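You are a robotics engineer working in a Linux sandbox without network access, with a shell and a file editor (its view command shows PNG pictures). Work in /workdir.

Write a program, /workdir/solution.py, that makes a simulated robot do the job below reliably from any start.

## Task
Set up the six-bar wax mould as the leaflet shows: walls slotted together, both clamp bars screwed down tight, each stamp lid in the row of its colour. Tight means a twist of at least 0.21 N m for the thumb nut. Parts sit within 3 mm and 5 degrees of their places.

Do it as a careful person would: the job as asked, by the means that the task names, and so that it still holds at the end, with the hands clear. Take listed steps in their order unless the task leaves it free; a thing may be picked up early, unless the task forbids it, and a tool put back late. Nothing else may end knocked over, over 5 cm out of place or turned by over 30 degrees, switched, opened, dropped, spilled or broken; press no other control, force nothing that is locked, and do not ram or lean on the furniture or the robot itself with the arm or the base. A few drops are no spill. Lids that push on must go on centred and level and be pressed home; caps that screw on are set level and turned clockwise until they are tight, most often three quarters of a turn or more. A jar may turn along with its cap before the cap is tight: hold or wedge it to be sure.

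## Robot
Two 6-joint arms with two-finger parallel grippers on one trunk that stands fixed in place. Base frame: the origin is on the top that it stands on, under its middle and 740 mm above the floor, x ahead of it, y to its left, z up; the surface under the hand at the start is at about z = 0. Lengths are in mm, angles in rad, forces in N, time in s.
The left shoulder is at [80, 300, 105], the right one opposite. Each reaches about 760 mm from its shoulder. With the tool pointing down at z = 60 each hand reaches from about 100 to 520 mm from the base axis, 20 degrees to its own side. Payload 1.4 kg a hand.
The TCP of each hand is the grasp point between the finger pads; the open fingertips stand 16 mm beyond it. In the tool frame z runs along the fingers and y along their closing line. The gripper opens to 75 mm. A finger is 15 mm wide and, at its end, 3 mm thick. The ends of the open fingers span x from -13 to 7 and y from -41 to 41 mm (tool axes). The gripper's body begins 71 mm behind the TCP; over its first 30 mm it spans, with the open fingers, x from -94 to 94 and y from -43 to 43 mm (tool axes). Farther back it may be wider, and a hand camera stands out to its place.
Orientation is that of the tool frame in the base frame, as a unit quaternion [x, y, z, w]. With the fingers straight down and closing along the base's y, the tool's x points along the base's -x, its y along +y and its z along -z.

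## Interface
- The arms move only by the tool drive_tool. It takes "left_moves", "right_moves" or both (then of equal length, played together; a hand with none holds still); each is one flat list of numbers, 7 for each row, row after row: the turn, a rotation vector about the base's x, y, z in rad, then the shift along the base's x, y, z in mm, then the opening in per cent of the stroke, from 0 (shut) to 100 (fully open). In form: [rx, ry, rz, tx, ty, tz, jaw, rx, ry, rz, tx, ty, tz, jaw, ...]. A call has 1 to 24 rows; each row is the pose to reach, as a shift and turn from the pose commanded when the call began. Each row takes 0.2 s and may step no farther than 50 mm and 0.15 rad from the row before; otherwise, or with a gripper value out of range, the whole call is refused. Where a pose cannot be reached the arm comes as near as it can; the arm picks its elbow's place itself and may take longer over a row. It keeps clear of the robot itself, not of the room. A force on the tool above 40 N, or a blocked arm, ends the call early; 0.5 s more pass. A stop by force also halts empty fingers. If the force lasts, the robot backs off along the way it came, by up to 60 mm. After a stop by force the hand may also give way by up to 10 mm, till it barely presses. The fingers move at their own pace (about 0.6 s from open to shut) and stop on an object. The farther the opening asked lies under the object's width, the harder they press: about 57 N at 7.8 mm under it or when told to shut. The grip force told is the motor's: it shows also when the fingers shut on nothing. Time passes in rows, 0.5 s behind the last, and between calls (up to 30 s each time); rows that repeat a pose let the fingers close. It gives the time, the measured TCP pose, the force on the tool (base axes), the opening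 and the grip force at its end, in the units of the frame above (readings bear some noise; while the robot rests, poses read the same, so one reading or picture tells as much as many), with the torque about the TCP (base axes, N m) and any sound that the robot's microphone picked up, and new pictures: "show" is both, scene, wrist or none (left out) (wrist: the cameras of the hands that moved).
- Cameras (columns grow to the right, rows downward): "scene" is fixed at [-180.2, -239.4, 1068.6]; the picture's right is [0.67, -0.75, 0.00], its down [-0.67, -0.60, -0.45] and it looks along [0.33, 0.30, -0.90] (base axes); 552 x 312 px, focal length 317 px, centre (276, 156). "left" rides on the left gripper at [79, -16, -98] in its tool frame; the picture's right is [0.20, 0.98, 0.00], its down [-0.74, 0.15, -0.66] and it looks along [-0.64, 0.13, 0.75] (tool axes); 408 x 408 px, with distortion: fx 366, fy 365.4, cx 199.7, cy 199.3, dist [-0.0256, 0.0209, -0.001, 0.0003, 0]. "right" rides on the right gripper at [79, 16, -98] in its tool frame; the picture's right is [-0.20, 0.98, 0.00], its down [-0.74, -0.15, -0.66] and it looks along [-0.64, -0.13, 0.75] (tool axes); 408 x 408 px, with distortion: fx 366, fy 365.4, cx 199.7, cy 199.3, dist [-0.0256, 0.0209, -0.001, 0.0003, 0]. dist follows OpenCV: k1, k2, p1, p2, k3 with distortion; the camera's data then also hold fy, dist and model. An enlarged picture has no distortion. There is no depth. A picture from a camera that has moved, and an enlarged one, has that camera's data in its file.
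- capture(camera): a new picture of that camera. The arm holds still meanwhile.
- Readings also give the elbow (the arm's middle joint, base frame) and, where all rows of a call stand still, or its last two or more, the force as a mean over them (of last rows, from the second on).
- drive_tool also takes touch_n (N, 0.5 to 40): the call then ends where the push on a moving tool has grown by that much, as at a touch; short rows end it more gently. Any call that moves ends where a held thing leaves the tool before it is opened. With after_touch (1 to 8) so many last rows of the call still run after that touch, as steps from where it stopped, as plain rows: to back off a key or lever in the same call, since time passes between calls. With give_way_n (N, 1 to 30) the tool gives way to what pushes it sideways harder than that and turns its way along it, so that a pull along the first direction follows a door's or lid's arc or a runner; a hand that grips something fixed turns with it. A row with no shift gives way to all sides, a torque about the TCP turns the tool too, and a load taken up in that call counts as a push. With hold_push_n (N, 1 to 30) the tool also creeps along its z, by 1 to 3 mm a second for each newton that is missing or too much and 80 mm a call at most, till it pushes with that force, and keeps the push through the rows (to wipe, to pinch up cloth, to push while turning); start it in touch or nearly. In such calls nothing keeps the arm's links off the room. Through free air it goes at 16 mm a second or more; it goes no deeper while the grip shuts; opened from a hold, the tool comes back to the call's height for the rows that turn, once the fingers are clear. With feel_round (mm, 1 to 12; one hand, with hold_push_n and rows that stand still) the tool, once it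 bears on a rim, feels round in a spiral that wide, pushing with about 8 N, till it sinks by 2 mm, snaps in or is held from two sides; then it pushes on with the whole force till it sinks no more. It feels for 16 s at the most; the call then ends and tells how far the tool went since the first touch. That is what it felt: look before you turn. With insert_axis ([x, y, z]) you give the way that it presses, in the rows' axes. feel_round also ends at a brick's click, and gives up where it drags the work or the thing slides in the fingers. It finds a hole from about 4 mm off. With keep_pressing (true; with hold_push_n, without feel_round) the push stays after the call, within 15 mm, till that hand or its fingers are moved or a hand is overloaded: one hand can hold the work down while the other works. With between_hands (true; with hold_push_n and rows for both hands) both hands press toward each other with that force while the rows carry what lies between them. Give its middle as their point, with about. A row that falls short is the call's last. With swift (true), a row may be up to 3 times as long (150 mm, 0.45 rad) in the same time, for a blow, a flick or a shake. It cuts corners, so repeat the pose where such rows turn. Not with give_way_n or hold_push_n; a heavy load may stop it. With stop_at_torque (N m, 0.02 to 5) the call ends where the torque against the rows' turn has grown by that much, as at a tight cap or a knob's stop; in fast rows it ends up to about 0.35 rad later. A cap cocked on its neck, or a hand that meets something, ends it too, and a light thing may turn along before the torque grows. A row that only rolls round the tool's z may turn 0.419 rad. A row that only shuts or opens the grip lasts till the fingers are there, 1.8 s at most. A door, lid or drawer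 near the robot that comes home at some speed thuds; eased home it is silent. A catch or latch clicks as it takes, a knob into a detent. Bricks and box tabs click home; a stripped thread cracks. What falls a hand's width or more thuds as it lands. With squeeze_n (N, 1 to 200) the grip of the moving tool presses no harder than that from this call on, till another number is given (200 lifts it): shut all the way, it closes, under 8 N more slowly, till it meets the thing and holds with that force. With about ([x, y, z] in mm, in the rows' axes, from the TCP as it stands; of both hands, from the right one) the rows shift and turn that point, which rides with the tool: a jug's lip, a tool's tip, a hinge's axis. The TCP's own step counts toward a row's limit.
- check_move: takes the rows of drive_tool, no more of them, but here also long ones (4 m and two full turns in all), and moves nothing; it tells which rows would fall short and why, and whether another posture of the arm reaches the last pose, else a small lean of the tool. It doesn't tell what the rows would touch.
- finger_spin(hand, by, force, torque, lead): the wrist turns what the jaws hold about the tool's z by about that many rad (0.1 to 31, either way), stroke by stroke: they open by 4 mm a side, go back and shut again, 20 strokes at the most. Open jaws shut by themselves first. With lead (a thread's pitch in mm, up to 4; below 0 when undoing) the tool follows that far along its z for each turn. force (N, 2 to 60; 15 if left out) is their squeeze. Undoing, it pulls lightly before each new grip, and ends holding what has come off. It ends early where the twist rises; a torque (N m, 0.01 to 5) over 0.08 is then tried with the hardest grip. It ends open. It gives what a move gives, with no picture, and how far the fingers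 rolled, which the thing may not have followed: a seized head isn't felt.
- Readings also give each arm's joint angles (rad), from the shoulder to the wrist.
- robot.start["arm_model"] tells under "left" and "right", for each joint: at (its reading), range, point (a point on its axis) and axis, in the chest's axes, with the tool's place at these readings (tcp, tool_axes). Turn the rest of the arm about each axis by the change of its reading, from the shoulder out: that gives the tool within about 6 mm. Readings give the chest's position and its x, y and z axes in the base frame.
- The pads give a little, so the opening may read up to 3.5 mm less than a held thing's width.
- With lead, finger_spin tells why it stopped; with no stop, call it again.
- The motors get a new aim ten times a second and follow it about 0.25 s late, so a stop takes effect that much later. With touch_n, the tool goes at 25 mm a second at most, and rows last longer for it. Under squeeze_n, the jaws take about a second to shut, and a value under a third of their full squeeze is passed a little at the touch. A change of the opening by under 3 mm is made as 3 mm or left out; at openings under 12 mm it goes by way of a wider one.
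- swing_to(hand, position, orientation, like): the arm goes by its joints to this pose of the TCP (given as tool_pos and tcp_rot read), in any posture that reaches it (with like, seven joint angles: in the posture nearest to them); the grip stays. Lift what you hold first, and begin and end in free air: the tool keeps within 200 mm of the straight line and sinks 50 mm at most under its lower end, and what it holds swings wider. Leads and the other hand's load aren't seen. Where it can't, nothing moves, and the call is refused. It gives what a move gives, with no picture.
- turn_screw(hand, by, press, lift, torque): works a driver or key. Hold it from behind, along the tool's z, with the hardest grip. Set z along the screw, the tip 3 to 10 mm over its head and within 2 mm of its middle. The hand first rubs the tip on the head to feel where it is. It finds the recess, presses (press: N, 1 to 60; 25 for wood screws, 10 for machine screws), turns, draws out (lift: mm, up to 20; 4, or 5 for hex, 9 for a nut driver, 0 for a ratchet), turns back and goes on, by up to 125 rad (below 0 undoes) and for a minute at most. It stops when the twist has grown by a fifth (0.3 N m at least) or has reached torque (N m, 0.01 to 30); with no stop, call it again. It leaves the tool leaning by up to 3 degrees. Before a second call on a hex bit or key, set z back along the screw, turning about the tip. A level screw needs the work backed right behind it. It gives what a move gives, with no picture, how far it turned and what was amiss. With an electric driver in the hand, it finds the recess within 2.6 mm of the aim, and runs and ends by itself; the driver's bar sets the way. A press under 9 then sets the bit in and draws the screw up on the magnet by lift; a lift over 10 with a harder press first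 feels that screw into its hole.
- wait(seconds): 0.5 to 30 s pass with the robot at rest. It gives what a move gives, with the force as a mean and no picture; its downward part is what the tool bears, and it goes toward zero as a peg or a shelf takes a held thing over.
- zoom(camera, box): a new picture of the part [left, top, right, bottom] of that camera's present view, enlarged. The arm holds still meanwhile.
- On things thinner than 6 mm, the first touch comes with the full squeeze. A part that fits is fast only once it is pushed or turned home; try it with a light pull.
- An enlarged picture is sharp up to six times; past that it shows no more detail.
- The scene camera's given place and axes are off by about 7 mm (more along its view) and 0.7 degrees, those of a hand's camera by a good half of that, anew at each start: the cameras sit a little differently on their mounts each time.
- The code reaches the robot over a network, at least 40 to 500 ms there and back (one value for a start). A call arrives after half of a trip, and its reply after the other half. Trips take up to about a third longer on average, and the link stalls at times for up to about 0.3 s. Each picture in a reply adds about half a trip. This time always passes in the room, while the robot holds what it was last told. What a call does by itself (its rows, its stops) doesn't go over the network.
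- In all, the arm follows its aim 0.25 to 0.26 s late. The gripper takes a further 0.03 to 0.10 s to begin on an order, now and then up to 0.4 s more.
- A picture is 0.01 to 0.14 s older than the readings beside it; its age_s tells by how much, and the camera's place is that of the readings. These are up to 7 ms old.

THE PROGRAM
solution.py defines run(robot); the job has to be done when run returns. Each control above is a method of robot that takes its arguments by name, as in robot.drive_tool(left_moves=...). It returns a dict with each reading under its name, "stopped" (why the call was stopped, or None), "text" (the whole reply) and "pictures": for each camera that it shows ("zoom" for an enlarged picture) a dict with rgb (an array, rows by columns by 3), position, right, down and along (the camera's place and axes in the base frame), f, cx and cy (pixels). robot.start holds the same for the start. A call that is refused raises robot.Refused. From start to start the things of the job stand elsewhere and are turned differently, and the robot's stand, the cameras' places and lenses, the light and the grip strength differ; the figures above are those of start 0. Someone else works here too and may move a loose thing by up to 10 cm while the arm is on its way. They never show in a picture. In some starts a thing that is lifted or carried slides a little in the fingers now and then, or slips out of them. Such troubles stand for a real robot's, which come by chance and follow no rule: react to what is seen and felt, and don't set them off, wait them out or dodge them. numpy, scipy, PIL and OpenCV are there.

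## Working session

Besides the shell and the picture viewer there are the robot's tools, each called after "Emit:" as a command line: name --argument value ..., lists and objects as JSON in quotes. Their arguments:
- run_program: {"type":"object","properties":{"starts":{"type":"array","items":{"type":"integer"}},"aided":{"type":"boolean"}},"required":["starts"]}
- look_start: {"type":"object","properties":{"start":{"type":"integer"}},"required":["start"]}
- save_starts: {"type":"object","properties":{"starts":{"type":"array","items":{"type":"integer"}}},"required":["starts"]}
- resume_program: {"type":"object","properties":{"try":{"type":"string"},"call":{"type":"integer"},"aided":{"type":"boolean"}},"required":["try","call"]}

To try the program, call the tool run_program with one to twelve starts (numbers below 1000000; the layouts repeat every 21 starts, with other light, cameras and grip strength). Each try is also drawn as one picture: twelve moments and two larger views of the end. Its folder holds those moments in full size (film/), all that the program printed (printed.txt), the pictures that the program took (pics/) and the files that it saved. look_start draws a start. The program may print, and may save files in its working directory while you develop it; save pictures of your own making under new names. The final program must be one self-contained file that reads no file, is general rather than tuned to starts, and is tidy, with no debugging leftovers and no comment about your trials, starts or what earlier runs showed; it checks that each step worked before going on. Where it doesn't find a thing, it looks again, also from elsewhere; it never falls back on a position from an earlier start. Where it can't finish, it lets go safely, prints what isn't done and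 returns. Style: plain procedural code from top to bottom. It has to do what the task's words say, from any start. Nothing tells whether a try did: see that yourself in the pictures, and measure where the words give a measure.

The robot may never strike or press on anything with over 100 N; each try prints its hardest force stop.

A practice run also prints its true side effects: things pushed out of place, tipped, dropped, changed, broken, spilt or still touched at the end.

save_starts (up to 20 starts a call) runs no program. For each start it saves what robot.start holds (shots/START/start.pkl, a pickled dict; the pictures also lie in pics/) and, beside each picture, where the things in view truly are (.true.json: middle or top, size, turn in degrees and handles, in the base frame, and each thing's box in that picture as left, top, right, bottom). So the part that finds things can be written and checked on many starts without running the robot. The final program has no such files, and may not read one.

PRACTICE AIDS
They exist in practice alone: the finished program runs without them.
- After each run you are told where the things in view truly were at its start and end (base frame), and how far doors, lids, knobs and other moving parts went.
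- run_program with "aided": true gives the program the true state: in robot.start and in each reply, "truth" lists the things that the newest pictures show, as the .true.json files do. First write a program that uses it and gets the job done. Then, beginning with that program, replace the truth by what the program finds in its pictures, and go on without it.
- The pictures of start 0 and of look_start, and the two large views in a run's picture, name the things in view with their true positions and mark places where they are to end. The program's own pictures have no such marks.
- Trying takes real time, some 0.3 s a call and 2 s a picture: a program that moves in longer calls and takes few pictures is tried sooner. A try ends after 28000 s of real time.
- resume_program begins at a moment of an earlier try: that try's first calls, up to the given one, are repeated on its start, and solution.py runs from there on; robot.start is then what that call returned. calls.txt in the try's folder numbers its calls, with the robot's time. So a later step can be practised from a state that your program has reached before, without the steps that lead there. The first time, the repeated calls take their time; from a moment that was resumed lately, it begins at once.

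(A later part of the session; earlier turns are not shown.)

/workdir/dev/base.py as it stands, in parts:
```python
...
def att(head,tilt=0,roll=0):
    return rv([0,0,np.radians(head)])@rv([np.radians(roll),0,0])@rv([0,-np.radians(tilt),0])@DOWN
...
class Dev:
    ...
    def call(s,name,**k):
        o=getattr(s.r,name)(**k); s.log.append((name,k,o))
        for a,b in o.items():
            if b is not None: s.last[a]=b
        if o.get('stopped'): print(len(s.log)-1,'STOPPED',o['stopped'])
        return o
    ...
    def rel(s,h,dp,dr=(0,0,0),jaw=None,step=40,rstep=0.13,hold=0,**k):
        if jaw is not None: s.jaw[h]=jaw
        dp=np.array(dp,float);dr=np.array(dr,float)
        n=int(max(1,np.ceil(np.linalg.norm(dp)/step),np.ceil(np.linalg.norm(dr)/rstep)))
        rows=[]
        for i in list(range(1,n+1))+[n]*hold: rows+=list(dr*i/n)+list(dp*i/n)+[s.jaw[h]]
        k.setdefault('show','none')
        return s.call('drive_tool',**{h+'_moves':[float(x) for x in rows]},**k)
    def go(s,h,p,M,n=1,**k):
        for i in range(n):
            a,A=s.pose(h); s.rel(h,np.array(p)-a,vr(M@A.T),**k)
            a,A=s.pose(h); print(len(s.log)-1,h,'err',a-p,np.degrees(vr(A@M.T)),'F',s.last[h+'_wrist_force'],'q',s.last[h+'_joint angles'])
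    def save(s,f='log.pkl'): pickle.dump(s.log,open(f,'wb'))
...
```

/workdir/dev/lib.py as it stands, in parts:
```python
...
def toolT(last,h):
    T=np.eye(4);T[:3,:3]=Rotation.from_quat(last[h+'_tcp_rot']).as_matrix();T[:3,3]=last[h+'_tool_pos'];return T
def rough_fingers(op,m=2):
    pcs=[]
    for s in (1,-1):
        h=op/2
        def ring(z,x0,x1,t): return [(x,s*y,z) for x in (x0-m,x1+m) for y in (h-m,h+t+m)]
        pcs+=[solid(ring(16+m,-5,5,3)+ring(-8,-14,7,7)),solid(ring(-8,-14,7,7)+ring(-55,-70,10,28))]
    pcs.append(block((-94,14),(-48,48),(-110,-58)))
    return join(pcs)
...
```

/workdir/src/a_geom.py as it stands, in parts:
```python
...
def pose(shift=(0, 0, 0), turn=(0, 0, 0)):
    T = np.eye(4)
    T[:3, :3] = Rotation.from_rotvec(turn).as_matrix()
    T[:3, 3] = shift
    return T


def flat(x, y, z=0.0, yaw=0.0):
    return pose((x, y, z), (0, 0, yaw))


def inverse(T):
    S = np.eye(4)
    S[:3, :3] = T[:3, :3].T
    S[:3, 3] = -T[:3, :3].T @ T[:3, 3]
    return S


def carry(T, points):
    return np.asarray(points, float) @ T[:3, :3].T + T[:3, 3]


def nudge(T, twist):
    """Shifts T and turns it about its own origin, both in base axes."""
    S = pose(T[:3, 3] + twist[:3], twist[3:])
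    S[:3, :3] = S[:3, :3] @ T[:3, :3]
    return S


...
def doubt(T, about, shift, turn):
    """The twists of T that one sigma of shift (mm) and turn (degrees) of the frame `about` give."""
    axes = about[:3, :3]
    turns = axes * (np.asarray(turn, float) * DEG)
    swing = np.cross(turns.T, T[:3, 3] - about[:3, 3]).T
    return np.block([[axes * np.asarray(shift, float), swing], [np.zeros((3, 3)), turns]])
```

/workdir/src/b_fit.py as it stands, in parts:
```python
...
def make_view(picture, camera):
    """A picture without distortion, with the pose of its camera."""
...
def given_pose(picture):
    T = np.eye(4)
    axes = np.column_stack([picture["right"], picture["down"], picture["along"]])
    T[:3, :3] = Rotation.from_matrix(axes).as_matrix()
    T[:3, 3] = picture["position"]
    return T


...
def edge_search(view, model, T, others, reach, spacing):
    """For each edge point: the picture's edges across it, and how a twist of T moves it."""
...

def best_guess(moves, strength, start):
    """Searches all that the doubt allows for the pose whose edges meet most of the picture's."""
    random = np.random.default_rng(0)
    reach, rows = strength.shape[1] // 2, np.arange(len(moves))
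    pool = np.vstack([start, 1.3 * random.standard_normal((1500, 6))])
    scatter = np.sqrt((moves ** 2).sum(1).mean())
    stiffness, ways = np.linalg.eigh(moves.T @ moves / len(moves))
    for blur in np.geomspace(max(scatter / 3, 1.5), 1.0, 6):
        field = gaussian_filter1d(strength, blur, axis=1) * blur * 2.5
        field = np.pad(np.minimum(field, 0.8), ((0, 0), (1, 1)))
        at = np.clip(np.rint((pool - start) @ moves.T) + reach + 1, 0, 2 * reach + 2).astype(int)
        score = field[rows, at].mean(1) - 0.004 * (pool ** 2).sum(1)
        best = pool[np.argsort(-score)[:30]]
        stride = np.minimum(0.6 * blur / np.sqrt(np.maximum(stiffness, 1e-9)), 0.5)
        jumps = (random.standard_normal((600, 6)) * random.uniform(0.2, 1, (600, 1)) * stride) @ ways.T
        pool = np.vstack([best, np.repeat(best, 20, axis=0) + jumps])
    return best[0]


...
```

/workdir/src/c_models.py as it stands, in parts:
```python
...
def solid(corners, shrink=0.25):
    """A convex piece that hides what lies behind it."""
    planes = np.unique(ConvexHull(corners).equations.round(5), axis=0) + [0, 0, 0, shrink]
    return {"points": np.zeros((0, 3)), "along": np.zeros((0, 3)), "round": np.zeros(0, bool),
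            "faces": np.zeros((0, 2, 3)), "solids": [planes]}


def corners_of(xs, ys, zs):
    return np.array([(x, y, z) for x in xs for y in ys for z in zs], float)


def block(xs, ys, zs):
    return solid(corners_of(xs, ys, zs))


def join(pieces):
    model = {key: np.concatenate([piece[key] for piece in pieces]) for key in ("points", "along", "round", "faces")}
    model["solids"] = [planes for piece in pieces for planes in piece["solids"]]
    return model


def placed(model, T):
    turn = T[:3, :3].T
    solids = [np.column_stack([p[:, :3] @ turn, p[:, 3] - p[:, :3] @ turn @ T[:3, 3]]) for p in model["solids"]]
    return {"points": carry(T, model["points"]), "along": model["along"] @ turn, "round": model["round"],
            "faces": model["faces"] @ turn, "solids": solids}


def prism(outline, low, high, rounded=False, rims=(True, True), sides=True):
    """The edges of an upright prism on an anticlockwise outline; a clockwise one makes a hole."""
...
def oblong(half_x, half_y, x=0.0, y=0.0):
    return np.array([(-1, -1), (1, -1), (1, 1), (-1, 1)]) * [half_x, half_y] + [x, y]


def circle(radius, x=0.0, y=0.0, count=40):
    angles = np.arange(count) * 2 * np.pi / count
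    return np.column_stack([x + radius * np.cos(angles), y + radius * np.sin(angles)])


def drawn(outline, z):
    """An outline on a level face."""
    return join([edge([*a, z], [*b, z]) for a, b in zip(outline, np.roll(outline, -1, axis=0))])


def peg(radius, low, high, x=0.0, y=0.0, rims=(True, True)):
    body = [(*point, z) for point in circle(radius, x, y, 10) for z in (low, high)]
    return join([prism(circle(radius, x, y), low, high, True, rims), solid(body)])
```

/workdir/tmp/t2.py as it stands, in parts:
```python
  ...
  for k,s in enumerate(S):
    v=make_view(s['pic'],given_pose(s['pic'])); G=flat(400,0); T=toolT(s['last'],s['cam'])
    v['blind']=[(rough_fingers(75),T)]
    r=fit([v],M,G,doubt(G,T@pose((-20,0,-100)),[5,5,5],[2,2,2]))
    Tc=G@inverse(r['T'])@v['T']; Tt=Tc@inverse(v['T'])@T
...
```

View /workdir/tmp/a.png

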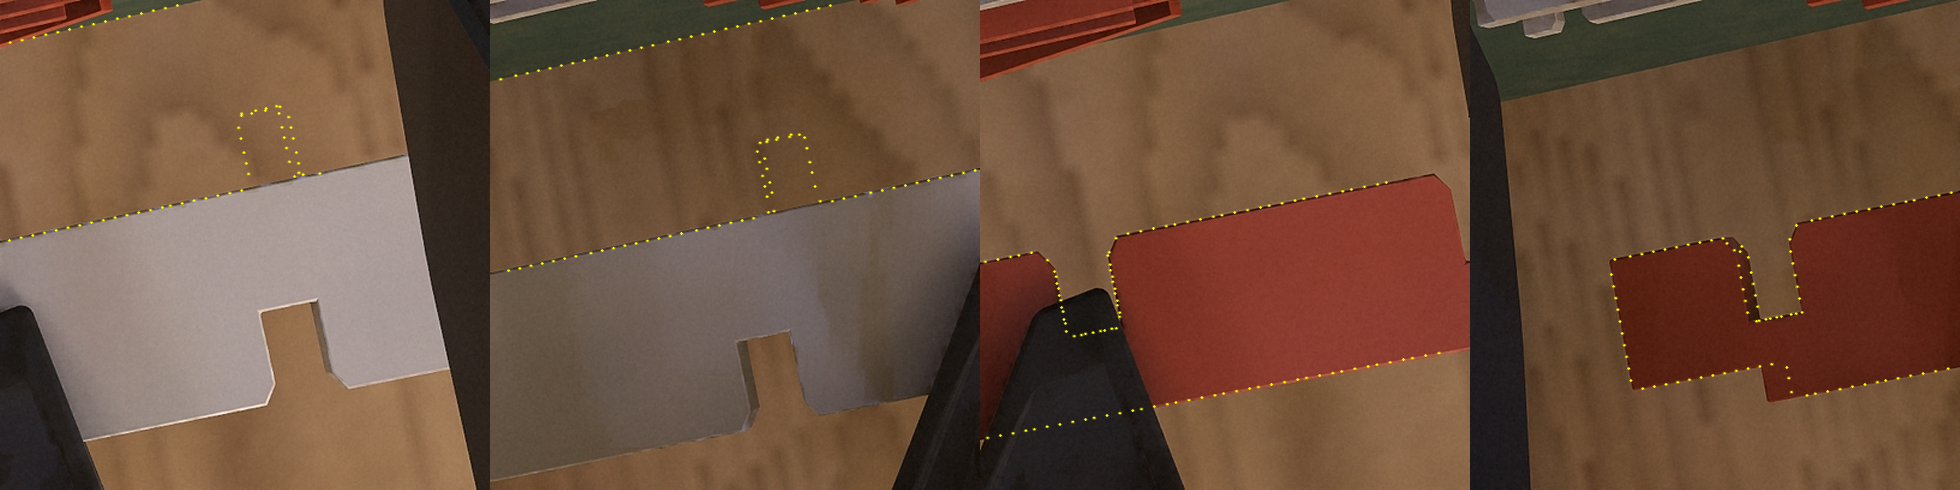

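```bash
cd /workdir; cat >> src/c_models.py <<'E'

PLATE_TOP, GROOVE_FLOOR, WALL_TOP, BAR_SEAT, NUT_SEAT, STUD_TOP = 16.0, 10.0, 44.0, 38.0, 50.0, 64.0
GROOVES, NOTCHES, STUDS = (-63.0, 0.0, 63.0), (-135.0, -45.0, 45.0, 135.0), (-78.0, 78.0)
ROWS, LABEL_X = (-90.0, 0.0, 90.0), -100.3


def plate_model():
    half_x, half_y, slot_x, slot_y = 109.5, 164.7, 4.4, 151.4
    pieces = [prism(oblong(half_x, half_y), 0, PLATE_TOP)]
    for x in GROOVES:
        slot = oblong(slot_x, slot_y, x)
        pieces += [prism(slot[::-1], GROOVE_FLOOR, PLATE_TOP, rims=(False, True), sides=False), drawn(slot, GROOVE_FLOOR)]
    banks = [-half_x] + [x + side for x in GROOVES for side in (-slot_x, slot_x)] + [half_x]
    pieces += [block(banks[k:k + 2], (-half_y, half_y), (0, PLATE_TOP)) for k in (0, 2, 4, 6)]
    pieces += [block((-half_x, half_x), (s * slot_y, s * half_y), (0, PLATE_TOP)) for s in (-1, 1)]
    pieces += [drawn(oblong(7.6, 34.9, LABEL_X, y), PLATE_TOP) for y in ROWS]
    pieces += [peg(3.8, PLATE_TOP, STUD_TOP - 0.5, x, 0, (False, True)) for x in STUDS]
    pieces += [peg(4.8, PLATE_TOP, PLATE_TOP + 1.5, x, y, (False, True)) for x, y in oblong(99, 155)]
    return join(pieces)


def notched(notches):
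    """Corners of a wall's notches as (place along the wall, depth)."""
    return [(x + side, depth) for x in notches
            for side, depth in ((-6.4, 0), (-4.4, 2.5), (-4.4, 14.5), (4.4, 14.5), (4.4, 2.5), (6.4, 0))]


def wall_model(outline, blocks):
    edges = placed(prism(outline, -4, 4), pose(turn=(np.pi / 2, 0, 0)))
    return join([edges] + [block(xs, (-4, 4), zs) for xs, zs in blocks])


def long_wall_model():
    outline = [(-151, 0), (151, 0), (151, 34)] + [(x, 34 - d) for x, d in notched(NOTCHES)[::-1]] + [(-151, 34)]
    teeth = [-151] + [x + side for x in NOTCHES for side in (-4.4, 4.4)] + [151]
    model = wall_model(outline, [((-151, 151), (0, 19.5))])
    tops = [np.vstack([corners_of((a, b), (-4, 4), (19, 31.5)), corners_of((a + 2, b - 2), (-4, 4), (34,))])
            for a, b in zip(teeth[::2], teeth[1::2])]
    return join([model] + [solid(top) for top in tops])


def short_wall_model():
    outline = [(-89, 0)] + notched(GROOVES) + [(89, 0), (89, 22), (67.4, 22), (67.4, 28), (-67.4, 28), (-67.4, 22), (-89, 22)]
    teeth = [-89] + [x + side for x in GROOVES for side in (-4.4, 4.4)] + [89]
    model = wall_model(outline, [((-89, 89), (14.5, 22)), ((-67.4, 67.4), (21, 28))])
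    feet = [np.vstack([corners_of((a, b), (-4, 4), (2.5, 15)), corners_of((a + 2, b - 2), (-4, 4), (0,))])
            for a, b in zip(teeth[::2], teeth[1::2])]
    return join([model] + [solid(foot) for foot in feet])


def bar_model():
    return join([prism(oblong(147, 10), 0, 12), drawn(circle(5.0), 12), block((-147, 147), (-10, 10), (0, 12))])


def nut_model():
    return join([peg(13.7, 0, 16.5), drawn(circle(4.8), 17)])


def lid_model():
    return join([prism(oblong(43.5, 30), 5, 10), block((-43.5, 43.5), (-30, 30), (5, 10)), peg(9, 10, 31.5)])


MODELS = {"plate": plate_model(), "long wall": long_wall_model(), "short wall": short_wall_model(),
          "bar": bar_model(), "nut": nut_model(), "lid": lid_model()}

E
cat > tmp/t6.py <<'E'
exec(open('/workdir/dev/lib.py').read())
res=pickle.load(open('/workdir/tmp/fits.pkl','rb')); D={}
for run in res:
    for s,r,Tc in res[run]:
        T=toolT(s['last'],s['cam'])
        v=make_view(s['pic'],given_pose(s['pic'])); v['blind']=[(rough_fingers(75),T)]
        G=r['T']@pose((0,0,-6))
        r=fit([v],MODELS['plate'],G,doubt(G,G,[2]*3,[.6]*3))
        D.setdefault((run,s['cam']),[]).append(dict(T=T,cam=v['T'],rel=inverse(r['T'])@v['T'],q=s['last'][s['cam']+'_joint angles'],F=s['last'][s['cam']+'_wrist_force'],M=s['last'][s['cam']+'_moment'],cov=r['cov'],P=r['T'],met=r['met'],model=s['last']['arm_model'][s['cam']],chest=s['last']['chest position'],axes=s['last']['chest axes']))
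pickle.dump(D,open('/workdir/tmp/D.pkl','wb'))
for k,d in D.items(): print(k,np.mean([x['met'] for x in d]),(inverse(d[0]['T'])@d[0]['cam']).round(3)[:3].tolist(),d[0]['chest'],d[-1]['chest'],d[-1]['axes'])
E
python3 tmp/t6.py
cat > tmp/t7.py <<'E'
exec(open('/workdir/dev/lib.py').read())
D=pickle.load(open('/workdir/tmp/D.pkl','rb'))
J=[0,1,3,4,5,6]
def joints(m,q):
    T=pose((0,0,105)); out=[]
    for i in J:
        a=np.array(m['axis'][i]);a/=np.linalg.norm(a);p=np.array(m['point'][i])
        out.append((carry(T,p),T[:3,:3]@a))
        S=pose(turn=a*(q[i]-m['at'][i])); S[:3,3]=p-S[:3,:3]@p; T=T@S
    return out
for key,d in D.items():
    A=[];b=[];W=[];prev=None
    for x in d:
        C=flat(400,0)@x['rel']; js=joints(x['model'],x['q']); c=x['cam'][:3,3]
        e=gap(x['cam'],C)
        Jq=np.array([np.r_[np.cross(a,c-p),a] for p,a in js]).T
        Rm=x['T'][:3,:3]; Jm=np.block([[Rm,np.zeros((3,3))],[np.zeros((3,3)),Rm]])
        coms=[(js[1][0]+js[2][0])/2,(js[2][0]+js[3][0])/2,js[4][0],carry(x['T'],[-30,0,-90])]; ms=[1.2,1,.5,.8]; first=[1,2,3,5]
        tau=np.array([sum(m*np.cross(cm-p,[0,0,-9.81])@a/1000 for cm,m,f in zip(coms,ms,first) if j<=f) for j,(p,a) in enumerate(js)])
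        q=np.array(x['q'])[J]; dq=np.zeros(6) if prev is None else q-prev; prev=q
        x.update(e=e,Jq=Jq,Jm=Jm,tau=tau,dq=dq,qq=q)
    def solve(feat,name):
        A=[];b=[]
        for x in d:
            w=np.array([1,1,1,170,170,170.]); A.append(feat(x)*w[:,None]); b.append(x['e']*w)
        A=np.vstack(A);b=np.concatenate(b); sc=np.linalg.norm(A,axis=0)+1e-9
        z=np.linalg.solve((A/sc).T@(A/sc)+1e-4*np.eye(A.shape[1]),(A/sc).T@b)/sc; r=(b-A@z).reshape(-1,6)/w
        print('  ',name,'res',r.std(0)*[1,1,1,57.3,57.3,57.3]); return z,r
    base=lambda x:np.hstack([x['Jq'],x['Jm'][:,:3],np.eye(6)[:,:3]])
    print(key)
    z,r=solve(base,'offs'); print('     ',z[:6]*57.3,z[6:])
    z,r=solve(lambda x:np.hstack([base(x),x['Jq']*x['tau']]),'grav'); print('     ',z[:6]*57.3,z[6:12],z[12:]*57.3)
    z,r=solve(lambda x:np.hstack([base(x),x['Jq']*x['tau'],x['Jq']*np.tanh(x['dq']/.01)]),'grav+bl'); print('     ',z[:6]*57.3,z[6:12],z[12:18]*57.3,z[18:]*57.3)
    z,r=solve(lambda x:np.hstack([base(x),x['Jq']*x['tau'],x['Jq']*np.tanh(x['dq']/.01),x['Jq']*(x['qq']-[0,.3,1.5,1.2,1.57,0]),x['Jm'][:,3:]]),'+gain'); print('     ',z[:6]*57.3,z[6:12],z[12:18]*57.3,z[18:24]*57.3,z[24:30],z[30:]*57.3)
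E
python3 tmp/t7.py
```

```text
('009_start11', 'left') 0.9376573966956017 [[0.201, -0.738, -0.643, 78.556], [0.979, 0.153, 0.131, -15.549], [0.001, -0.657, 0.754, -97.3]] [0.1, 0.1, 104.8] [0.1, 0.1, 104.8] [[1.0, 0.0, 0.0], [0.0, 1.0, 0.0], [0.0, 0.0, 1.0]]
('009_start11', 'right') 0.9153754167388826 [[-0.202, -0.739, -0.643, 78.119], [0.979, -0.153, -0.132, 15.251], [-0.001, -0.656, 0.754, -96.869]] [0.1, 0.1, 104.8] [0.1, 0.1, 104.8] [[1.0, 0.0, 0.0], [0.0, 1.0, 0.0], [0.0, 0.0, 1.0]]
('009_start7', 'left') 0.9278165579129014 [[0.204, -0.739, -0.642, 79.213], [0.979, 0.153, 0.135, -16.482], [-0.001, -0.656, 0.754, -97.323]] [-0.1, -0.1, 105.1] [-0.1, -0.1, 105.1] [[1.0, 0.0, 0.0], [0.0, 1.0, 0.0], [0.0, 0.0, 1.0]]
('009_start7', 'right') 0.9459801541289764 [[-0.202, -0.736, -0.646, 77.66], [0.979, -0.153, -0.132, 16.452], [-0.002, -0.659, 0.752, -96.631]] [-0.1, -0.1, 105.1] [-0.1, -0.1, 105.1] [[1.0, 0.0, 0.0], [0.0, 1.0, 0.0], [0.0, 0.0, 1.0]]
('009_start11', 'left')
   offs res [0.72 1.   1.21 0.23 0.41 0.19]
      [-0.57  0.32 -0.08  0.77 -0.31 -2.62] [-3.88 -3.91  1.46 -2.33 -3.48 -3.54]
   grav res [0.76 0.87 1.19 0.24 0.38 0.16]
      [-0.52 -0.3   0.84  0.61 -0.33 -2.59] [-3.51 -3.7   2.17 -1.28 -4.21 -3.39] [ 0.    0.06 -0.16  0.61 -0.21  7.12]
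   grav+bl res [0.7  0.78 1.15 0.21 0.37 0.15]
      [-0.52 -0.23  0.62  0.64 -0.36 -2.57] [-3.72 -3.74  1.76 -1.78 -3.61 -3.72] [ 0.    0.07 -0.15  0.53 -0.57  6.13] [-0.14 -0.05  0.05  0.02 -0.14 -0.  ]
   +gain res [0.58 0.72 1.16 0.17 0.17 0.16]
      [-0.4  -1.53  1.55  0.36 -0.46 -1.05] [-3.69 -1.25  1.47 -0.52 -2.5  -3.78] [ 0.    0.23 -0.27  0.51 -2.06  5.7 ] [-0.15 -0.03  0.07  0.04 -0.06 -0.  ] [ 0.   -0.02 -0.   -0.01 -0.01 -0.  ] [-0.39  0.22  1.32]
('009_start11', 'right')
   offs res [1.26 4.76 2.43 0.28 0.46 0.25]
      [-0.39  0.12  1.23  2.06  1.92 -0.17] [-7.63  0.99  2.91  8.84  5.16 -0.27]
   grav res [1.29 4.72 2.26 0.26 0.45 0.25]
      [-0.42  0.51  5.02  1.31  1.89 -0.21] [-7.23  0.87  3.99  8.4   5.06  1.7 ] [ 0.   -0.04 -0.77  1.4   0.09 -3.75]
   grav+bl res [1.27 4.72 2.26 0.26 0.45 0.25]
      [-0.42  0.55  4.93  1.35  1.89 -0.21] [-7.25  0.83  3.74  8.35  5.03  1.39] [ 0.   -0.05 -0.76  1.34  0.06 -4.53] [-0.02 -0.01 -0.03 -0.04 -0.01 -0.05]
   +gain res [1.28 4.73 2.16 0.22 0.35 0.25]
      [-0.89  1.57  3.7   2.92  1.62  1.8 ] [-6.85 -3.44  6.17 10.73  6.2  -0.85] [ 0.   -0.25 -0.6   0.55 -2.22  4.47] [-0.06 -0.02 -0.01  0.    0.03  0.02] [ 0.01  0.02 -0.01 -0.03 -0.03  0.  ] [ 0.37 -0.4  -1.99]
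('009_start7', 'left')
   offs res [0.85 2.17 1.96 0.18 0.47 0.16]
      [-0.44  0.03  0.4  -1.54  0.03  0.13] [ 1.11 -1.42 -3.02 -9.15 -2.98 -3.71]
   grav res [0.87 2.17 1.78 0.22 0.48 0.15]
      [-0.51  0.15  2.55 -1.8  -0.02  0.06] [ 1.1  -1.28 -3.74 -9.36 -3.38 -4.3 ] [ 0.   -0.02 -0.44  0.51 -1.38  1.64]
   grav+bl res [0.87 2.17 1.71 0.23 0.46 0.15]
      [-0.51  0.3   2.39 -1.85 -0.06  0.06] [ 0.95 -1.32 -3.92 -9.81 -2.92 -4.36] [ 0.   -0.02 -0.43  0.56 -2.   -1.11] [-0.09  0.04  0.06  0.08 -0.2  -0.05]
   +gain res [0.83 2.13 1.61 0.22 0.25 0.15]
      [-0.32 -3.64  4.91 -2.68 -0.13  1.24] [ 0.67  0.31 -4.74 -8.32 -1.88 -3.14] [ 0.    0.5  -0.76  0.86 -4.86 -1.22] [-0.09  0.06  0.1   0.08 -0.09 -0.06] [ 0.   -0.07 -0.01 -0.   -0.03  0.  ] [-0.38  0.13  0.97]
('009_start7', 'right')
   offs res [0.9  2.62 1.33 0.27 0.26 0.13]
      [ 0.42 -0.33 -0.18  2.95 -0.42  2.55] [-5.21  0.62  3.62 11.02 -4.18 -7.22]
   grav res [0.95 2.61 1.19 0.25 0.27 0.13]
      [ 0.39 -0.48  2.81  2.37 -0.46  2.52] [-4.95  0.61  4.32 11.2  -3.84 -5.54] [ 0.    0.01 -0.55  0.83  0.49 -0.44]
   grav+bl res [0.91 2.6  1.17 0.26 0.27 0.13]
      [ 0.41 -0.4   2.69  2.39 -0.47  2.53] [-4.94  0.58  4.14 11.16 -4.02 -5.65] [ 0.    0.   -0.53  0.74  0.74 -1.16] [-0.02  0.02 -0.   -0.02  0.05 -0.09]
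   +gain res [0.86 2.58 1.02 0.23 0.21 0.14]
      [ 0.66 -1.78  3.66  2.52 -0.31  1.83] [-4.91  1.63  2.94  9.96 -3.71 -6.72] [ 0.    0.24 -0.81  0.73  1.65 -4.57] [ 0.01  0.03  0.02 -0.02  0.01 -0.07] [-0.01 -0.04 -0.   -0.    0.01 -0.  ] [-0.29 -0.16  0.6 ]
```

```bash
cd /workdir; cat >> tmp/t7.py <<'E'
    if key[1]=='right' and key[0]=='009_start11' or key==('009_start7','left'):
        z,r=solve(base,'offs')
        for k,(x,rr) in enumerate(zip(d,r)):
            if k<32: print(k,'%.2f'%x['met'],rr*[1,1,1,57,57,57],x['qq'],(inverse(x['T'])@x['cam'])[:3,3])
E
python3 tmp/t7.py | grep -v '^   ' ; python3 - <<'E'
import pickle
l=pickle.load(open('/workdir/runs/009_start11/log.pkl','rb'))
print(l[3][0],{k:v for k,v in l[3][2].items() if k not in('truth','pictures')})
E
```

```text
('009_start11', 'left')
('009_start11', 'right')
0 0.91 [ 0.21  0.31  0.24 -0.02 -0.54 -0.33] [ 0.36  0.34  1.2   1.48  1.39 -0.55] [ 78.12  15.25 -96.87]
1 0.84 [ 1.44  2.7   0.71 -0.   -0.54 -0.02] [ 0.25  0.47  1.3   1.2   1.3  -0.55] [ 77.78  15.4  -96.78]
2 0.89 [-0.24 -0.47  0.05 -0.04 -0.09 -0.04] [ 0.82  0.46  1.23  1.15  1.6  -0.29] [ 78.21  15.71 -96.34]
3 0.93 [-0.92 -2.15  0.06 -0.2  -0.03  0.  ] [ 0.56 -0.19  1.74  1.22  1.49  0.16] [ 77.75  15.38 -96.58]
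4 0.88 [-1.05  2.35  0.32  0.41 -0.24 -0.18] [ 0.58  0.12  1.65  1.3   1.54 -1.64] [ 79.35  15.48 -96.73]
5 0.96 [ 0.87 -0.12 -1.5   0.   -0.7   0.05] [ 0.56  0.35  1.4   1.41  1.57 -0.12] [ 77.52  15.59 -96.89]
6 0.94 [ 0.86  0.05 -1.22  0.12 -0.56  0.  ] [ 0.56  0.36  1.4   1.41  1.58 -0.11] [ 77.74  14.94 -96.53]
7 0.94 [ 1.84 -0.62 -0.37  0.2  -0.34  0.09] [ 0.56  0.37  1.39  1.42  1.59 -0.1 ] [ 77.45  15.72 -97.  ]
8 0.97 [ 1.89 -0.55  0.51  0.15 -0.17 -0.01] [ 0.55  0.37  1.39  1.42  1.59 -0.11] [ 77.44  15.55 -96.77]
9 0.95 [ 1.95 -0.15  0.52  0.07 -0.23  0.03] [ 0.54  0.38  1.36  1.44  1.6  -0.11] [ 77.48  15.52 -96.98]
10 0.87 [ 0.16  1.48 -1.63  0.03 -0.62 -0.05] [ 0.29 -0.05  1.7   1.36  1.32 -0.5 ] [ 78.38  14.95 -96.67]
11 0.94 [ 0.8  -1.23 -2.61  0.33 -0.52 -0.04] [ 0.87  0.34  1.53  1.15  1.69 -0.35] [ 77.39  15.06 -96.54]
12 0.88 [-0.13 -2.14  0.32  0.54 -0.79 -0.05] [ 0.34  0.54  1.2   1.24  1.16 -1.02] [ 79.47  14.65 -97.83]
13 0.98 [ 0.52  0.86  0.75  0.   -0.   -0.21] [ 0.45  0.5   1.24  1.15  1.09 -0.79] [ 78.61  14.8  -97.15]
14 0.93 [ 0.51  0.08 -0.62  0.38  0.03 -0.09] [ 0.64  0.28  1.47  1.03  1.41 -0.84] [ 79.27  15.18 -96.53]
15 0.81 [-2.31 11.24 -2.92 -0.    0.1   0.16] [0.94 0.29 1.16 1.52 1.63 1.06] [ 77.51  16.08 -96.8 ]
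16 0.82 [-2.71 15.5  -3.59 -0.18  0.02  0.02] [0.95 0.29 1.15 1.52 1.64 1.08] [ 77.25  16.44 -96.66]
17 0.96 [-1.81 -6.47 -1.27 -0.45  0.34 -0.14] [0.95 0.29 1.15 1.52 1.65 1.09] [ 77.59  16.13 -96.92]
18 0.97 [-1.75 -6.47 -0.92 -0.46  0.39 -0.18] [0.95 0.29 1.15 1.52 1.66 1.1 ] [ 77.51  16.17 -96.75]
19 0.82 [-3.16 12.49 -6.6  -0.08 -0.46  0.06] [0.96 0.29 1.15 1.52 1.65 1.1 ] [ 77.37  16.26 -96.55]
20 0.91 [-0.07 -3.35  0.47 -0.35  0.26  0.07] [ 0.87 -0.34  1.85  1.2   1.54  0.12] [ 78.04  15.04 -96.55]
21 0.92 [-2.8  -1.46  1.78 -0.25  0.63  0.06] [0.44 0.32 1.38 1.35 1.56 1.52] [ 77.83  17.35 -96.56]
22 0.94 [ 1.64 -4.24 -0.11 -0.01  0.18 -0.27] [0.56 0.33 1.5  1.24 1.59 0.54] [ 77.52  16.47 -96.99]
23 0.90 [-0.7  -1.78  0.06 -0.38  0.05 -0.61] [ 0.61 -0.4   1.81  1.33  1.57  0.27] [ 77.59  15.82 -96.71]
24 0.95 [ 0.35 -4.05 -0.48 -0.21  0.12 -0.2 ] [0.97 0.5  1.14 1.31 1.67 0.29] [ 77.78  15.79 -96.57]
25 0.75 [ 0.67 10.55 -2.62  0.62 -0.03  0.89] [ 0.82 -0.05  1.7   1.35  1.67  0.7 ] [ 77.51  15.95 -96.52]
26 0.96 [-0.05 -4.69  0.35 -0.39  0.34  0.04] [ 0.81 -0.05  1.71  1.35  1.66  0.69] [ 77.2   16.   -96.65]
27 0.75 [ 0.74 11.35 -2.52  0.51  0.01  0.71] [ 0.78 -0.06  1.71  1.34  1.64  0.66] [ 77.75  16.05 -96.52]
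28 0.96 [ 1.17 -4.9  -0.71 -0.4   0.26 -0.23] [ 0.78 -0.06  1.73  1.33  1.64  0.67] [ 77.4   16.11 -96.94]
29 0.97 [ 0.4  -4.54 -0.46 -0.37  0.23 -0.03] [ 0.78 -0.06  1.73  1.33  1.63  0.67] [ 77.41  15.91 -96.66]
30 0.91 [ 0.1  -2.49 -0.1  -0.11 -0.1  -0.05] [0.73 0.24 1.47 1.4  1.67 0.5 ] [ 77.27  16.23 -96.33]
31 0.95 [-0.74 -1.42 -0.63 -0.37 -0.12 -0.14] [0.67 0.11 1.47 1.4  1.66 0.31] [ 77.45  15.9  -96.6 ]
('009_start7', 'left')
0 0.97 [-0.09  0.44 -1.98 -0.28 -0.62  0.11] [0.52 0.25 1.55 1.4  1.53 0.24] [ 79.21 -16.48 -97.32]
1 0.89 [-0.07 -1.89  1.08  0.15 -0.18  0.02] [ 0.41  0.25  1.32  1.44  1.46 -0.37] [ 79.46 -16.07 -97.81]
2 0.91 [-0.14  0.49 -0.46  0.04 -0.25  0.25] [ 0.66  0.35  1.27  1.33  1.63 -0.48] [ 79.41 -16.51 -97.32]
3 0.86 [ 0.21 -1.96  0.17  0.01 -0.54  0.11] [ 0.23 -0.3   1.84  1.33  1.37 -0.57] [ 79.78 -15.66 -97.74]
4 0.97 [ 0.64  1.42 -1.03  0.08  0.2  -0.13] [0.99 0.12 1.86 0.74 1.99 0.88] [ 78.42 -16.78 -97.35]
5 0.95 [ 0.4   0.24 -0.44 -0.05 -0.14  0.04] [0.6  0.13 1.78 1.1  1.6  0.29] [ 78.84 -15.6  -97.66]
6 0.95 [ 1.09  0.51 -0.17 -0.01 -0.1   0.31] [0.6  0.15 1.76 1.11 1.6  0.29] [ 79.38 -15.45 -97.3 ]
7 0.96 [ 0.04 -0.56 -0.18  0.05 -0.05 -0.01] [0.59 0.15 1.76 1.11 1.6  0.28] [ 79.12 -15.71 -97.61]
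8 0.97 [ 0.46 -0.23 -0.17  0.02 -0.07 -0.04] [0.59 0.15 1.76 1.11 1.59 0.27] [ 79.22 -15.88 -97.35]
9 0.94 [ 0.33 -0.11  0.06  0.    0.   -0.07] [0.59 0.15 1.77 1.11 1.59 0.26] [ 79.27 -15.63 -97.29]
10 0.94 [-0.3  -1.73 -1.44  0.24  0.17  0.34] [0.88 0.33 1.28 1.44 1.71 0.86] [ 78.94 -15.84 -97.57]
11 0.91 [ 0.2  -0.05  0.48  0.02 -0.26 -0.05] [ 0.53  0.3   1.23  1.31  1.41 -0.81] [ 79.49 -16.77 -97.81]
12 0.97 [-1.72  0.33 -3.17  0.33  0.08 -0.14] [1.1  0.36 1.25 1.3  1.76 0.69] [ 79.51 -16.06 -97.68]
13 0.97 [-1.45 -0.9  -0.97  0.16  0.29  0.02] [0.96 0.19 1.49 1.3  1.82 0.61] [ 79.24 -15.71 -97.47]
14 0.87 [ 0.98  0.61 -3.27  0.05  0.07  0.41] [1.09 0.36 1.46 1.3  2.05 1.12] [ 79.05 -15.6  -97.66]
15 0.92 [-1.12 -0.17 -2.84  0.13  0.24 -0.01] [1.08 0.36 1.36 1.42 1.88 1.32] [ 78.62 -15.59 -97.34]
16 0.91 [-0.74 -0.48 -3.15  0.15  0.26  0.08] [1.08 0.36 1.36 1.41 1.88 1.32] [ 78.73 -15.89 -97.71]
17 0.93 [-0.93 -0.4  -2.93  0.11  0.25  0.08] [1.08 0.36 1.36 1.41 1.89 1.32] [ 78.96 -15.61 -97.62]
18 0.92 [ 0.62 -0.11 -2.95  0.04  0.23  0.27] [1.09 0.36 1.36 1.42 1.9  1.33] [ 78.65 -15.92 -97.64]
19 0.92 [ 1.34  0.06 -2.92  0.18  0.31  0.31] [1.09 0.36 1.38 1.4  1.9  1.35] [ 79.25 -15.62 -97.46]
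20 0.88 [ 0.07 -0.9   1.04  0.5  -0.04 -0.07] [ 0.7   0.02  1.91  0.69  1.31 -0.51] [ 79.57 -15.96 -98.09]
21 0.95 [ 2.11 -0.75  3.11  0.12 -0.5   0.2 ] [ 0.12 -0.13  1.99  1.1   0.98 -1.5 ] [ 78.94 -16.09 -98.9 ]
22 0.97 [ 0.99  0.69  0.13  0.34  0.27 -0.09] [0.79 0.37 1.5  0.74 1.52 0.04] [ 78.87 -16.44 -97.4 ]
23 0.91 [ 0.59  0.53 -0.46 -0.19  0.24  0.06] [0.9  0.12 1.71 1.11 1.94 1.22] [ 78.93 -15.79 -97.28]
24 0.85 [ 0.59 -3.    0.45  0.22 -0.63  0.06] [ 0.25 -0.11  2.03  1.03  1.18 -0.85] [ 79.24 -16.21 -97.95]
25 0.93 [-0.05 -0.03  0.51  0.02  0.49  0.16] [0.92 0.38 1.29 1.28 1.89 0.76] [ 78.94 -15.67 -97.66]
26 0.94 [-0.68 -0.3   0.01 -0.02  0.4   0.07] [0.91 0.4  1.26 1.3  1.88 0.76] [ 79.03 -16.11 -97.64]
27 0.93 [-1.57 -0.94  0.45  0.07  0.46 -0.06] [0.91 0.4  1.26 1.3  1.87 0.76] [ 78.96 -15.81 -97.46]
28 0.93 [-1.78 -0.75  0.55  0.02  0.41 -0.09] [0.91 0.41 1.25 1.32 1.87 0.76] [ 78.85 -15.63 -97.65]
29 0.93 [-1.45 -1.03  0.59  0.07  0.41 -0.05] [0.89 0.41 1.25 1.31 1.83 0.74] [ 79.09 -15.87 -97.52]
30 0.91 [-0.05 -0.46  1.23  0.23 -0.31  0.01] [ 0.61  0.26  1.23  1.48  1.46 -0.96] [ 79.07 -16.78 -97.51]
31 0.97 [-0.08 -0.24  0.8   0.51  0.07 -0.03] [ 0.92 -0.28  2.02  0.81  1.45  0.04] [ 79.73 -16.82 -97.66]
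('009_start7', 'right')
capture {'stopped': None, 'text': 'taken', 'taken': ''}
```

```bash
cd /workdir; python3 - <<'E'
s=open('src/b_fit.py').read()
a=s.index('def best_guess')
s=s[:a]+'''def say_of(moves):
    """Weights that give the few edges across a long part a say beside the many along it."""
    leverage = np.einsum("ni,ni->n", moves @ np.linalg.inv(moves.T @ moves + 30 * np.eye(6)), moves) ** 0.6
    return leverage / leverage.sum()


def agreement(moves, strength, steps, blur):
    """For each of the steps, how well the moved edges meet the picture's."""
    reach = strength.shape[1] // 2
    field = np.pad(np.minimum(gaussian_filter1d(strength, blur, axis=1) * blur * 2.5, 0.8), ((0, 0), (1, 1)))
    at = np.clip(np.rint(steps @ moves.T) + reach + 1, 0, 2 * reach + 2).astype(int)
    return field[np.arange(len(moves)), at] @ say_of(moves)


def best_guess(moves, strength, start):
    """Searches all that the doubt allows for the pose whose edges meet most of the picture's."""
    random = np.random.default_rng(0)
    pool = np.vstack([start, 1.3 * random.standard_normal((1500, 6))])
    scatter = np.sqrt((moves ** 2).sum(1).mean())
    stiffness, ways = np.linalg.eigh(moves.T @ moves / len(moves))
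    for blur in np.geomspace(max(scatter / 3, 1.5), 1.0, 6):
        score = agreement(moves, strength, pool - start, blur) - 0.004 * (pool ** 2).sum(1)
        best = pool[np.argsort(-score)[:30]]
        stride = np.minimum(0.6 * blur / np.sqrt(np.maximum(stiffness, 1e-9)), 0.5)
        jumps = (random.standard_normal((600, 6)) * random.uniform(0.2, 1, (600, 1)) * stride) @ ways.T
        pool = np.vstack([best, np.repeat(best, 20, axis=0) + jumps])
    return best[0]


def best_slide(moves, strength, start, ways):
    """Searches along each of the ways, in which a long part slides without its long edges moving."""
    steps = np.vstack([np.outer(np.linspace(-5, 5, 301), way / np.linalg.norm(way)) for way in ways.T])
    score = agreement(moves, strength, steps, 1.0) - 0.002 * ((start + steps) ** 2).sum(1)
    return start + steps[np.argmax(score)]


def polish(moves, place, strength, start, widths):
    """Least squares on the nearest edges. Returns the result, its information and each point's weight."""
    z = start
    for width in np.repeat(widths, 3):
        miss = place - (moves @ (z - start))[:, None]
        share = strength * np.exp(-0.5 * (miss / width) ** 2)
        share /= share.sum(1, keepdims=True) + 0.08
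        weight = share.sum(1)
        sure = np.eye(6) + 0.7 * (moves.T * weight) @ moves
        z = z + np.linalg.solve(sure, 0.7 * moves.T @ (share * miss).sum(1) - z)
    return z, sure, weight


def fit(views, model, guess, doubts, others=()):
    """The model's pose in views of one camera. Returns it, with the share of edges met and its scatter."""
    spread, ways = np.linalg.eigh(doubts @ doubts.T + 1e-12 * np.eye(6))
    basis, z = ways * np.sqrt(np.abs(spread)), np.zeros(6)
    moves = edge_search(views[0], model, guess, list(others), 1, 10)[0] @ basis
    wide = int(np.clip(3 * np.quantile(np.linalg.norm(moves, axis=1), 0.8), 6, 70)) if len(moves) else 6
    stages = (("search", wide), ("search", max(wide // 3, 6)), ("rough", 6), ("slide", wide), ("rough", 6),
              ("near", 6), ("fine", 6))
    for stage, reach in stages:
        T = nudge(guess, basis @ z)
        used = views if stage in ("near", "fine") else views[:1]
        found = [edge_search(view, model, T, list(others), reach, 7 if stage == "search" else 5) for view in used]
        moves, place, strength = (np.vstack([part[k] for part in found]) for k in range(3))
        moves = moves @ basis
        if len(moves) < 8:
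            return {"T": guess, "met": 0.0, "count": 0, "cov": basis @ basis.T, "off": 0.0}
        if stage == "search":
            z = best_guess(moves, strength, z)
        elif stage == "slide":
            z = best_slide(moves, strength, z, np.linalg.solve(basis, np.vstack([T[:3, :2], np.zeros((3, 2))])))
        else:
            widths = {"rough": (2, 1.5, 1.2), "near": (2.5, 1.8, 1.3, 1), "fine": (1, 0.8, 0.8)}[stage]
            z, sure, weight = polish(moves, place, strength, z, widths)
    return {"T": nudge(guess, basis @ z), "met": float((weight > 0.5) @ say_of(moves)), "count": len(moves),
            "cov": basis @ np.linalg.inv(sure) @ basis.T, "off": float(np.linalg.norm(z))}

'''
open('src/b_fit.py','w').write(s)
s=open('tmp/t6.py').read()
s=s.replace("G=r['T']@pose((0,0,-6))","G=flat(400,0)").replace("doubt(G,G,[2]*3,[.6]*3)","doubt(G,T@pose((-20,0,-100)),[5,5,5],[2,2,2])")
open('tmp/t6.py','w').write(s)
s=open('tmp/t7.py').read()
s=s[:s.index("    if key[1]=='right'")]
s=s.replace("e=gap(x['cam'],C)","ref=x['cam'] if sys.argv[1]=='c' else x['T']@inverse(d[0]['T'])@d[0]['cam']; e=gap(ref,C)").replace("r.std(0)*[1,1,1,57.3,57.3,57.3])","r.std(0)*[1,1,1,57.3,57.3,57.3],np.abs(r).max(0)[:3])")
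open('tmp/t7.py','w').write(s)
E
time python3 tmp/t6.py | cut -c1-60; python3 tmp/t7.py c; python3 tmp/t7.py t | grep res
```

```text
('009_start11', 'left') 0.9322254038272074 [[0.201, -0.738, 
('009_start11', 'right') 0.9307939579376848 [[-0.202, -0.739
('009_start7', 'left') 0.9184490005040039 [[0.204, -0.739, -
('009_start7', 'right') 0.9454831441517618 [[-0.202, -0.736,
('009_start11', 'left')
   offs res [0.71 1.   1.18 0.23 0.39 0.19] [2.78 2.49 3.13]
      [-0.59  0.38 -0.14  0.78 -0.32 -2.63] [-3.84 -3.89  1.52 -2.55 -3.41 -3.49]
   grav res [0.74 0.87 1.16 0.24 0.37 0.15] [2.22 2.92 3.65]
      [-0.55 -0.21  0.75  0.61 -0.33 -2.61] [-3.47 -3.68  2.26 -1.58 -4.11 -3.28] [ 0.    0.06 -0.16  0.62 -0.26  7.56]
   grav+bl res [0.69 0.76 1.12 0.22 0.36 0.15] [1.74 2.36 3.26]
      [-0.54 -0.12  0.51  0.63 -0.36 -2.59] [-3.67 -3.73  1.81 -2.1  -3.48 -3.6 ] [ 0.    0.07 -0.14  0.53 -0.64  6.05] [-0.14 -0.04  0.05  0.02 -0.15 -0.02]
   +gain res [0.58 0.7  1.13 0.18 0.16 0.16] [1.89 2.06 2.82]
      [-0.38 -1.45  1.44  0.3  -0.46 -0.99] [-3.6  -1.09  1.47 -0.94 -2.27 -3.5 ] [ 0.    0.23 -0.26  0.54 -1.93  5.32] [-0.15 -0.02  0.07  0.03 -0.06 -0.02] [ 0.   -0.02 -0.   -0.   -0.01 -0.  ] [-0.38  0.22  1.4 ]
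('009_start11', 'right')
   offs res [0.69 2.75 0.86 0.35 0.37 0.17] [ 2.88 18.87  2.69]
      [ 0.01 -0.43  0.15  3.68  1.96  0.23] [-9.35 -0.91  2.76 10.89  4.22 -8.71]
   grav res [0.7  2.74 0.87 0.31 0.36 0.17] [ 2.64 18.94  2.6 ]
      [-0.04 -0.39  0.89  3.34  1.97  0.19] [-9.15 -0.95  3.48 10.67  4.38 -7.63] [ 0.   -0.   -0.14  0.66 -0.41  0.64]
   grav+bl res [0.68 2.7  0.85 0.32 0.36 0.15] [ 2.58 18.88  2.69]
      [-0.01 -0.31  1.09  3.35  2.01  0.21] [-9.33 -1.04  2.5  10.42  4.16 -8.57] [ 0.   -0.   -0.2   0.62 -0.91 -2.09] [-0.1  -0.07 -0.06 -0.02 -0.13 -0.04]
   +gain res [0.74 2.6  0.82 0.15 0.18 0.17] [ 3.19 18.66  2.43]
      [ 0.46 -1.18  1.56  3.51  1.6   1.37] [-9.23 -2.76  2.54 12.41  2.81 -8.24] [ 0.    0.12 -0.25  0.51 -2.35  0.82] [-0.07 -0.07 -0.05 -0.05 -0.05 -0.05] [-0.01 -0.01 -0.   -0.   -0.03  0.  ] [ 0.68 -0.42 -0.92]
('009_start7', 'left')
   offs res [0.76 0.83 1.89 0.18 0.45 0.16] [1.69 2.7  9.42]
      [-0.32  0.01  0.49 -1.58  0.09  0.23] [ 2.03 -1.46 -1.   -8.46 -2.96 -1.41]
   grav res [0.81 0.78 1.79 0.18 0.45 0.15] [1.86 2.35 9.2 ]
      [-0.36 -0.15  2.79 -1.89  0.06  0.19] [ 2.26 -1.25 -0.87 -8.18 -3.68 -1.58] [ 0.    0.01 -0.46  0.83 -0.57  2.98]
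   grav+bl res [0.74 0.75 1.72 0.18 0.43 0.15] [1.85 2.32 8.81]
      [-0.37 -0.07  2.5  -1.92  0.01  0.19] [ 2.05 -1.29 -1.34 -8.73 -3.15 -1.87] [ 0.    0.02 -0.43  0.79 -1.25  0.09] [-0.14 -0.05  0.03  0.04 -0.23 -0.05]
   +gain res [0.66 0.72 1.64 0.16 0.27 0.15] [1.85 2.31 7.22]
      [-0.28 -3.86  4.87 -2.48 -0.05  1.37] [ 1.83  0.57 -1.9  -7.35 -2.4  -1.32] [ 0.    0.52 -0.78  1.07 -3.67  0.63] [-0.15 -0.04  0.05  0.04 -0.13 -0.04] [ 0.   -0.06 -0.01 -0.   -0.02  0.  ] [-0.32  0.1   1.01]
('009_start7', 'right')
   offs res [0.57 0.79 1.21 0.25 0.24 0.14] [1.48 2.   3.17]
      [ 0.03 -0.22 -0.15  2.84 -0.46  2.18] [-6.39  0.35  5.46  8.19 -3.65 -5.13]
   grav res [0.57 0.77 1.16 0.22 0.24 0.14] [1.58 1.92 3.22]
      [-0.03 -0.29  1.32  2.36 -0.48  2.12] [-6.1   0.32  6.51  8.09 -3.32 -3.46] [ 0.    0.   -0.27  0.85 -0.08  2.26]
   grav+bl res [0.51 0.67 1.14 0.23 0.24 0.13] [1.25 2.03 3.24]
      [ 0.03 -0.11  1.19  2.31 -0.47  2.18] [-6.18  0.23  5.79  7.88 -3.83 -3.79] [ 0.   -0.01 -0.25  0.79  0.15  0.18] [-0.1  -0.   -0.01  0.02  0.02 -0.07]
   +gain res [0.52 0.67 0.99 0.16 0.16 0.11] [1.22 1.69 2.95]
      [-0.29 -0.32  1.13  2.83 -0.32  0.02] [-6.97  4.28  7.14  7.59 -2.4  -3.94] [ 0.    0.02 -0.28  0.79 -1.32  6.65] [-0.12  0.01  0.01  0.01 -0.02 -0.07] [ 0.   -0.01 -0.   -0.01 -0.02  0.  ] [-0.3  -0.4   2.02]
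   offs res [0.74 0.94 1.21 0.27 0.43 0.19] [2.67 2.28 3.35]
   grav res [0.78 0.83 1.19 0.28 0.41 0.16] [2.16 2.39 3.82]
   grav+bl res [0.75 0.74 1.16 0.26 0.4  0.16] [1.82 1.9  3.39]
   +gain res [0.61 0.68 1.16 0.2  0.16 0.16] [1.9  1.72 2.88]
   offs res [0.68 2.68 0.88 0.38 0.38 0.19] [ 2.95 18.47  2.68]
   grav res [0.69 2.68 0.89 0.35 0.38 0.18] [ 2.76 18.53  2.58]
   grav+bl res [0.67 2.65 0.87 0.35 0.38 0.16] [ 2.68 18.48  2.67]
   +gain res [0.73 2.55 0.85 0.16 0.19 0.19] [ 3.26 18.25  2.37]
   offs res [0.74 0.81 1.89 0.19 0.44 0.17] [2.01 2.65 9.52]
   grav res [0.78 0.77 1.8  0.18 0.44 0.17] [1.98 2.3  9.22]
   grav+bl res [0.76 0.77 1.73 0.18 0.41 0.17] [2.19 2.29 8.84]
   +gain res [0.69 0.75 1.64 0.17 0.27 0.16] [1.98 2.29 7.32]
   offs res [0.58 0.76 1.2  0.24 0.2  0.16] [1.61 2.18 3.02]
   grav res [0.58 0.75 1.13 0.22 0.19 0.16] [1.73 2.16 2.79]
   grav+bl res [0.55 0.7  1.11 0.22 0.2  0.15] [1.43 1.9  2.71]
   +gain res [0.53 0.71 0.97 0.17 0.16 0.14] [1.22 1.7  2.27]
real	0m23.400s
user	0m45.960s
sys	0m0.280s
```

```bash
cd /workdir; cat > solution.py <<'E'
import sys,os,json; sys.path.insert(0,'/workdir/dev')
from base import *
def run(robot):
    d=Dev(robot); rng=np.random.default_rng(1)
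    try:
        d.go('right',[330,-330,150],att(30,0))
        d.go('left',[400,100,130],att(-60,10))
        d.go('left',[400,20,100],att(-90,22),n=2,hold=3)
        d.call('capture',camera='left')
        d.call('zoom',camera='left',box=[50,90,186,226]); d.call('zoom',camera='left',box=[260,120,396,256])
        d.rel('left',[0,0,0],jaw=0,hold=3); d.call('capture',camera='left'); d.call('zoom',camera='left',box=[145,110,281,246])
        d.rel('left',[0,0,0],jaw=100,hold=3)
        # staircases
        for ax in range(4):
            for sgn,n in ((1,10),(-1,16),(1,6)):
                for i in range(n):
                    v=np.zeros(6); v[ax if ax<3 else 5]=sgn*(1 if ax<3 else .004)
                    d.rel('left',v[:3],v[3:],hold=1); d.call('capture',camera='left')
        # dither
        for amp in (8,8,8,8,8,8,8,8):
            dp=rng.normal(size=3)*2; rows=[]
            for k in range(12):
                a=amp*(1-k/12)*(-1)**(k//2)
                rows+=list(np.array([1,1,1])*a*.004)+list(dp+np.array([1,.6,1])*a)+[100]
            rows+=([0,0,0]+list(dp)+[100])*3
            d.call('drive_tool',left_moves=[float(x) for x in rows],show='none'); d.call('capture',camera='left')
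        d.call('wait',seconds=2); d.call('capture',camera='left')
    finally: d.save()
E
```

```text
(no output)
```

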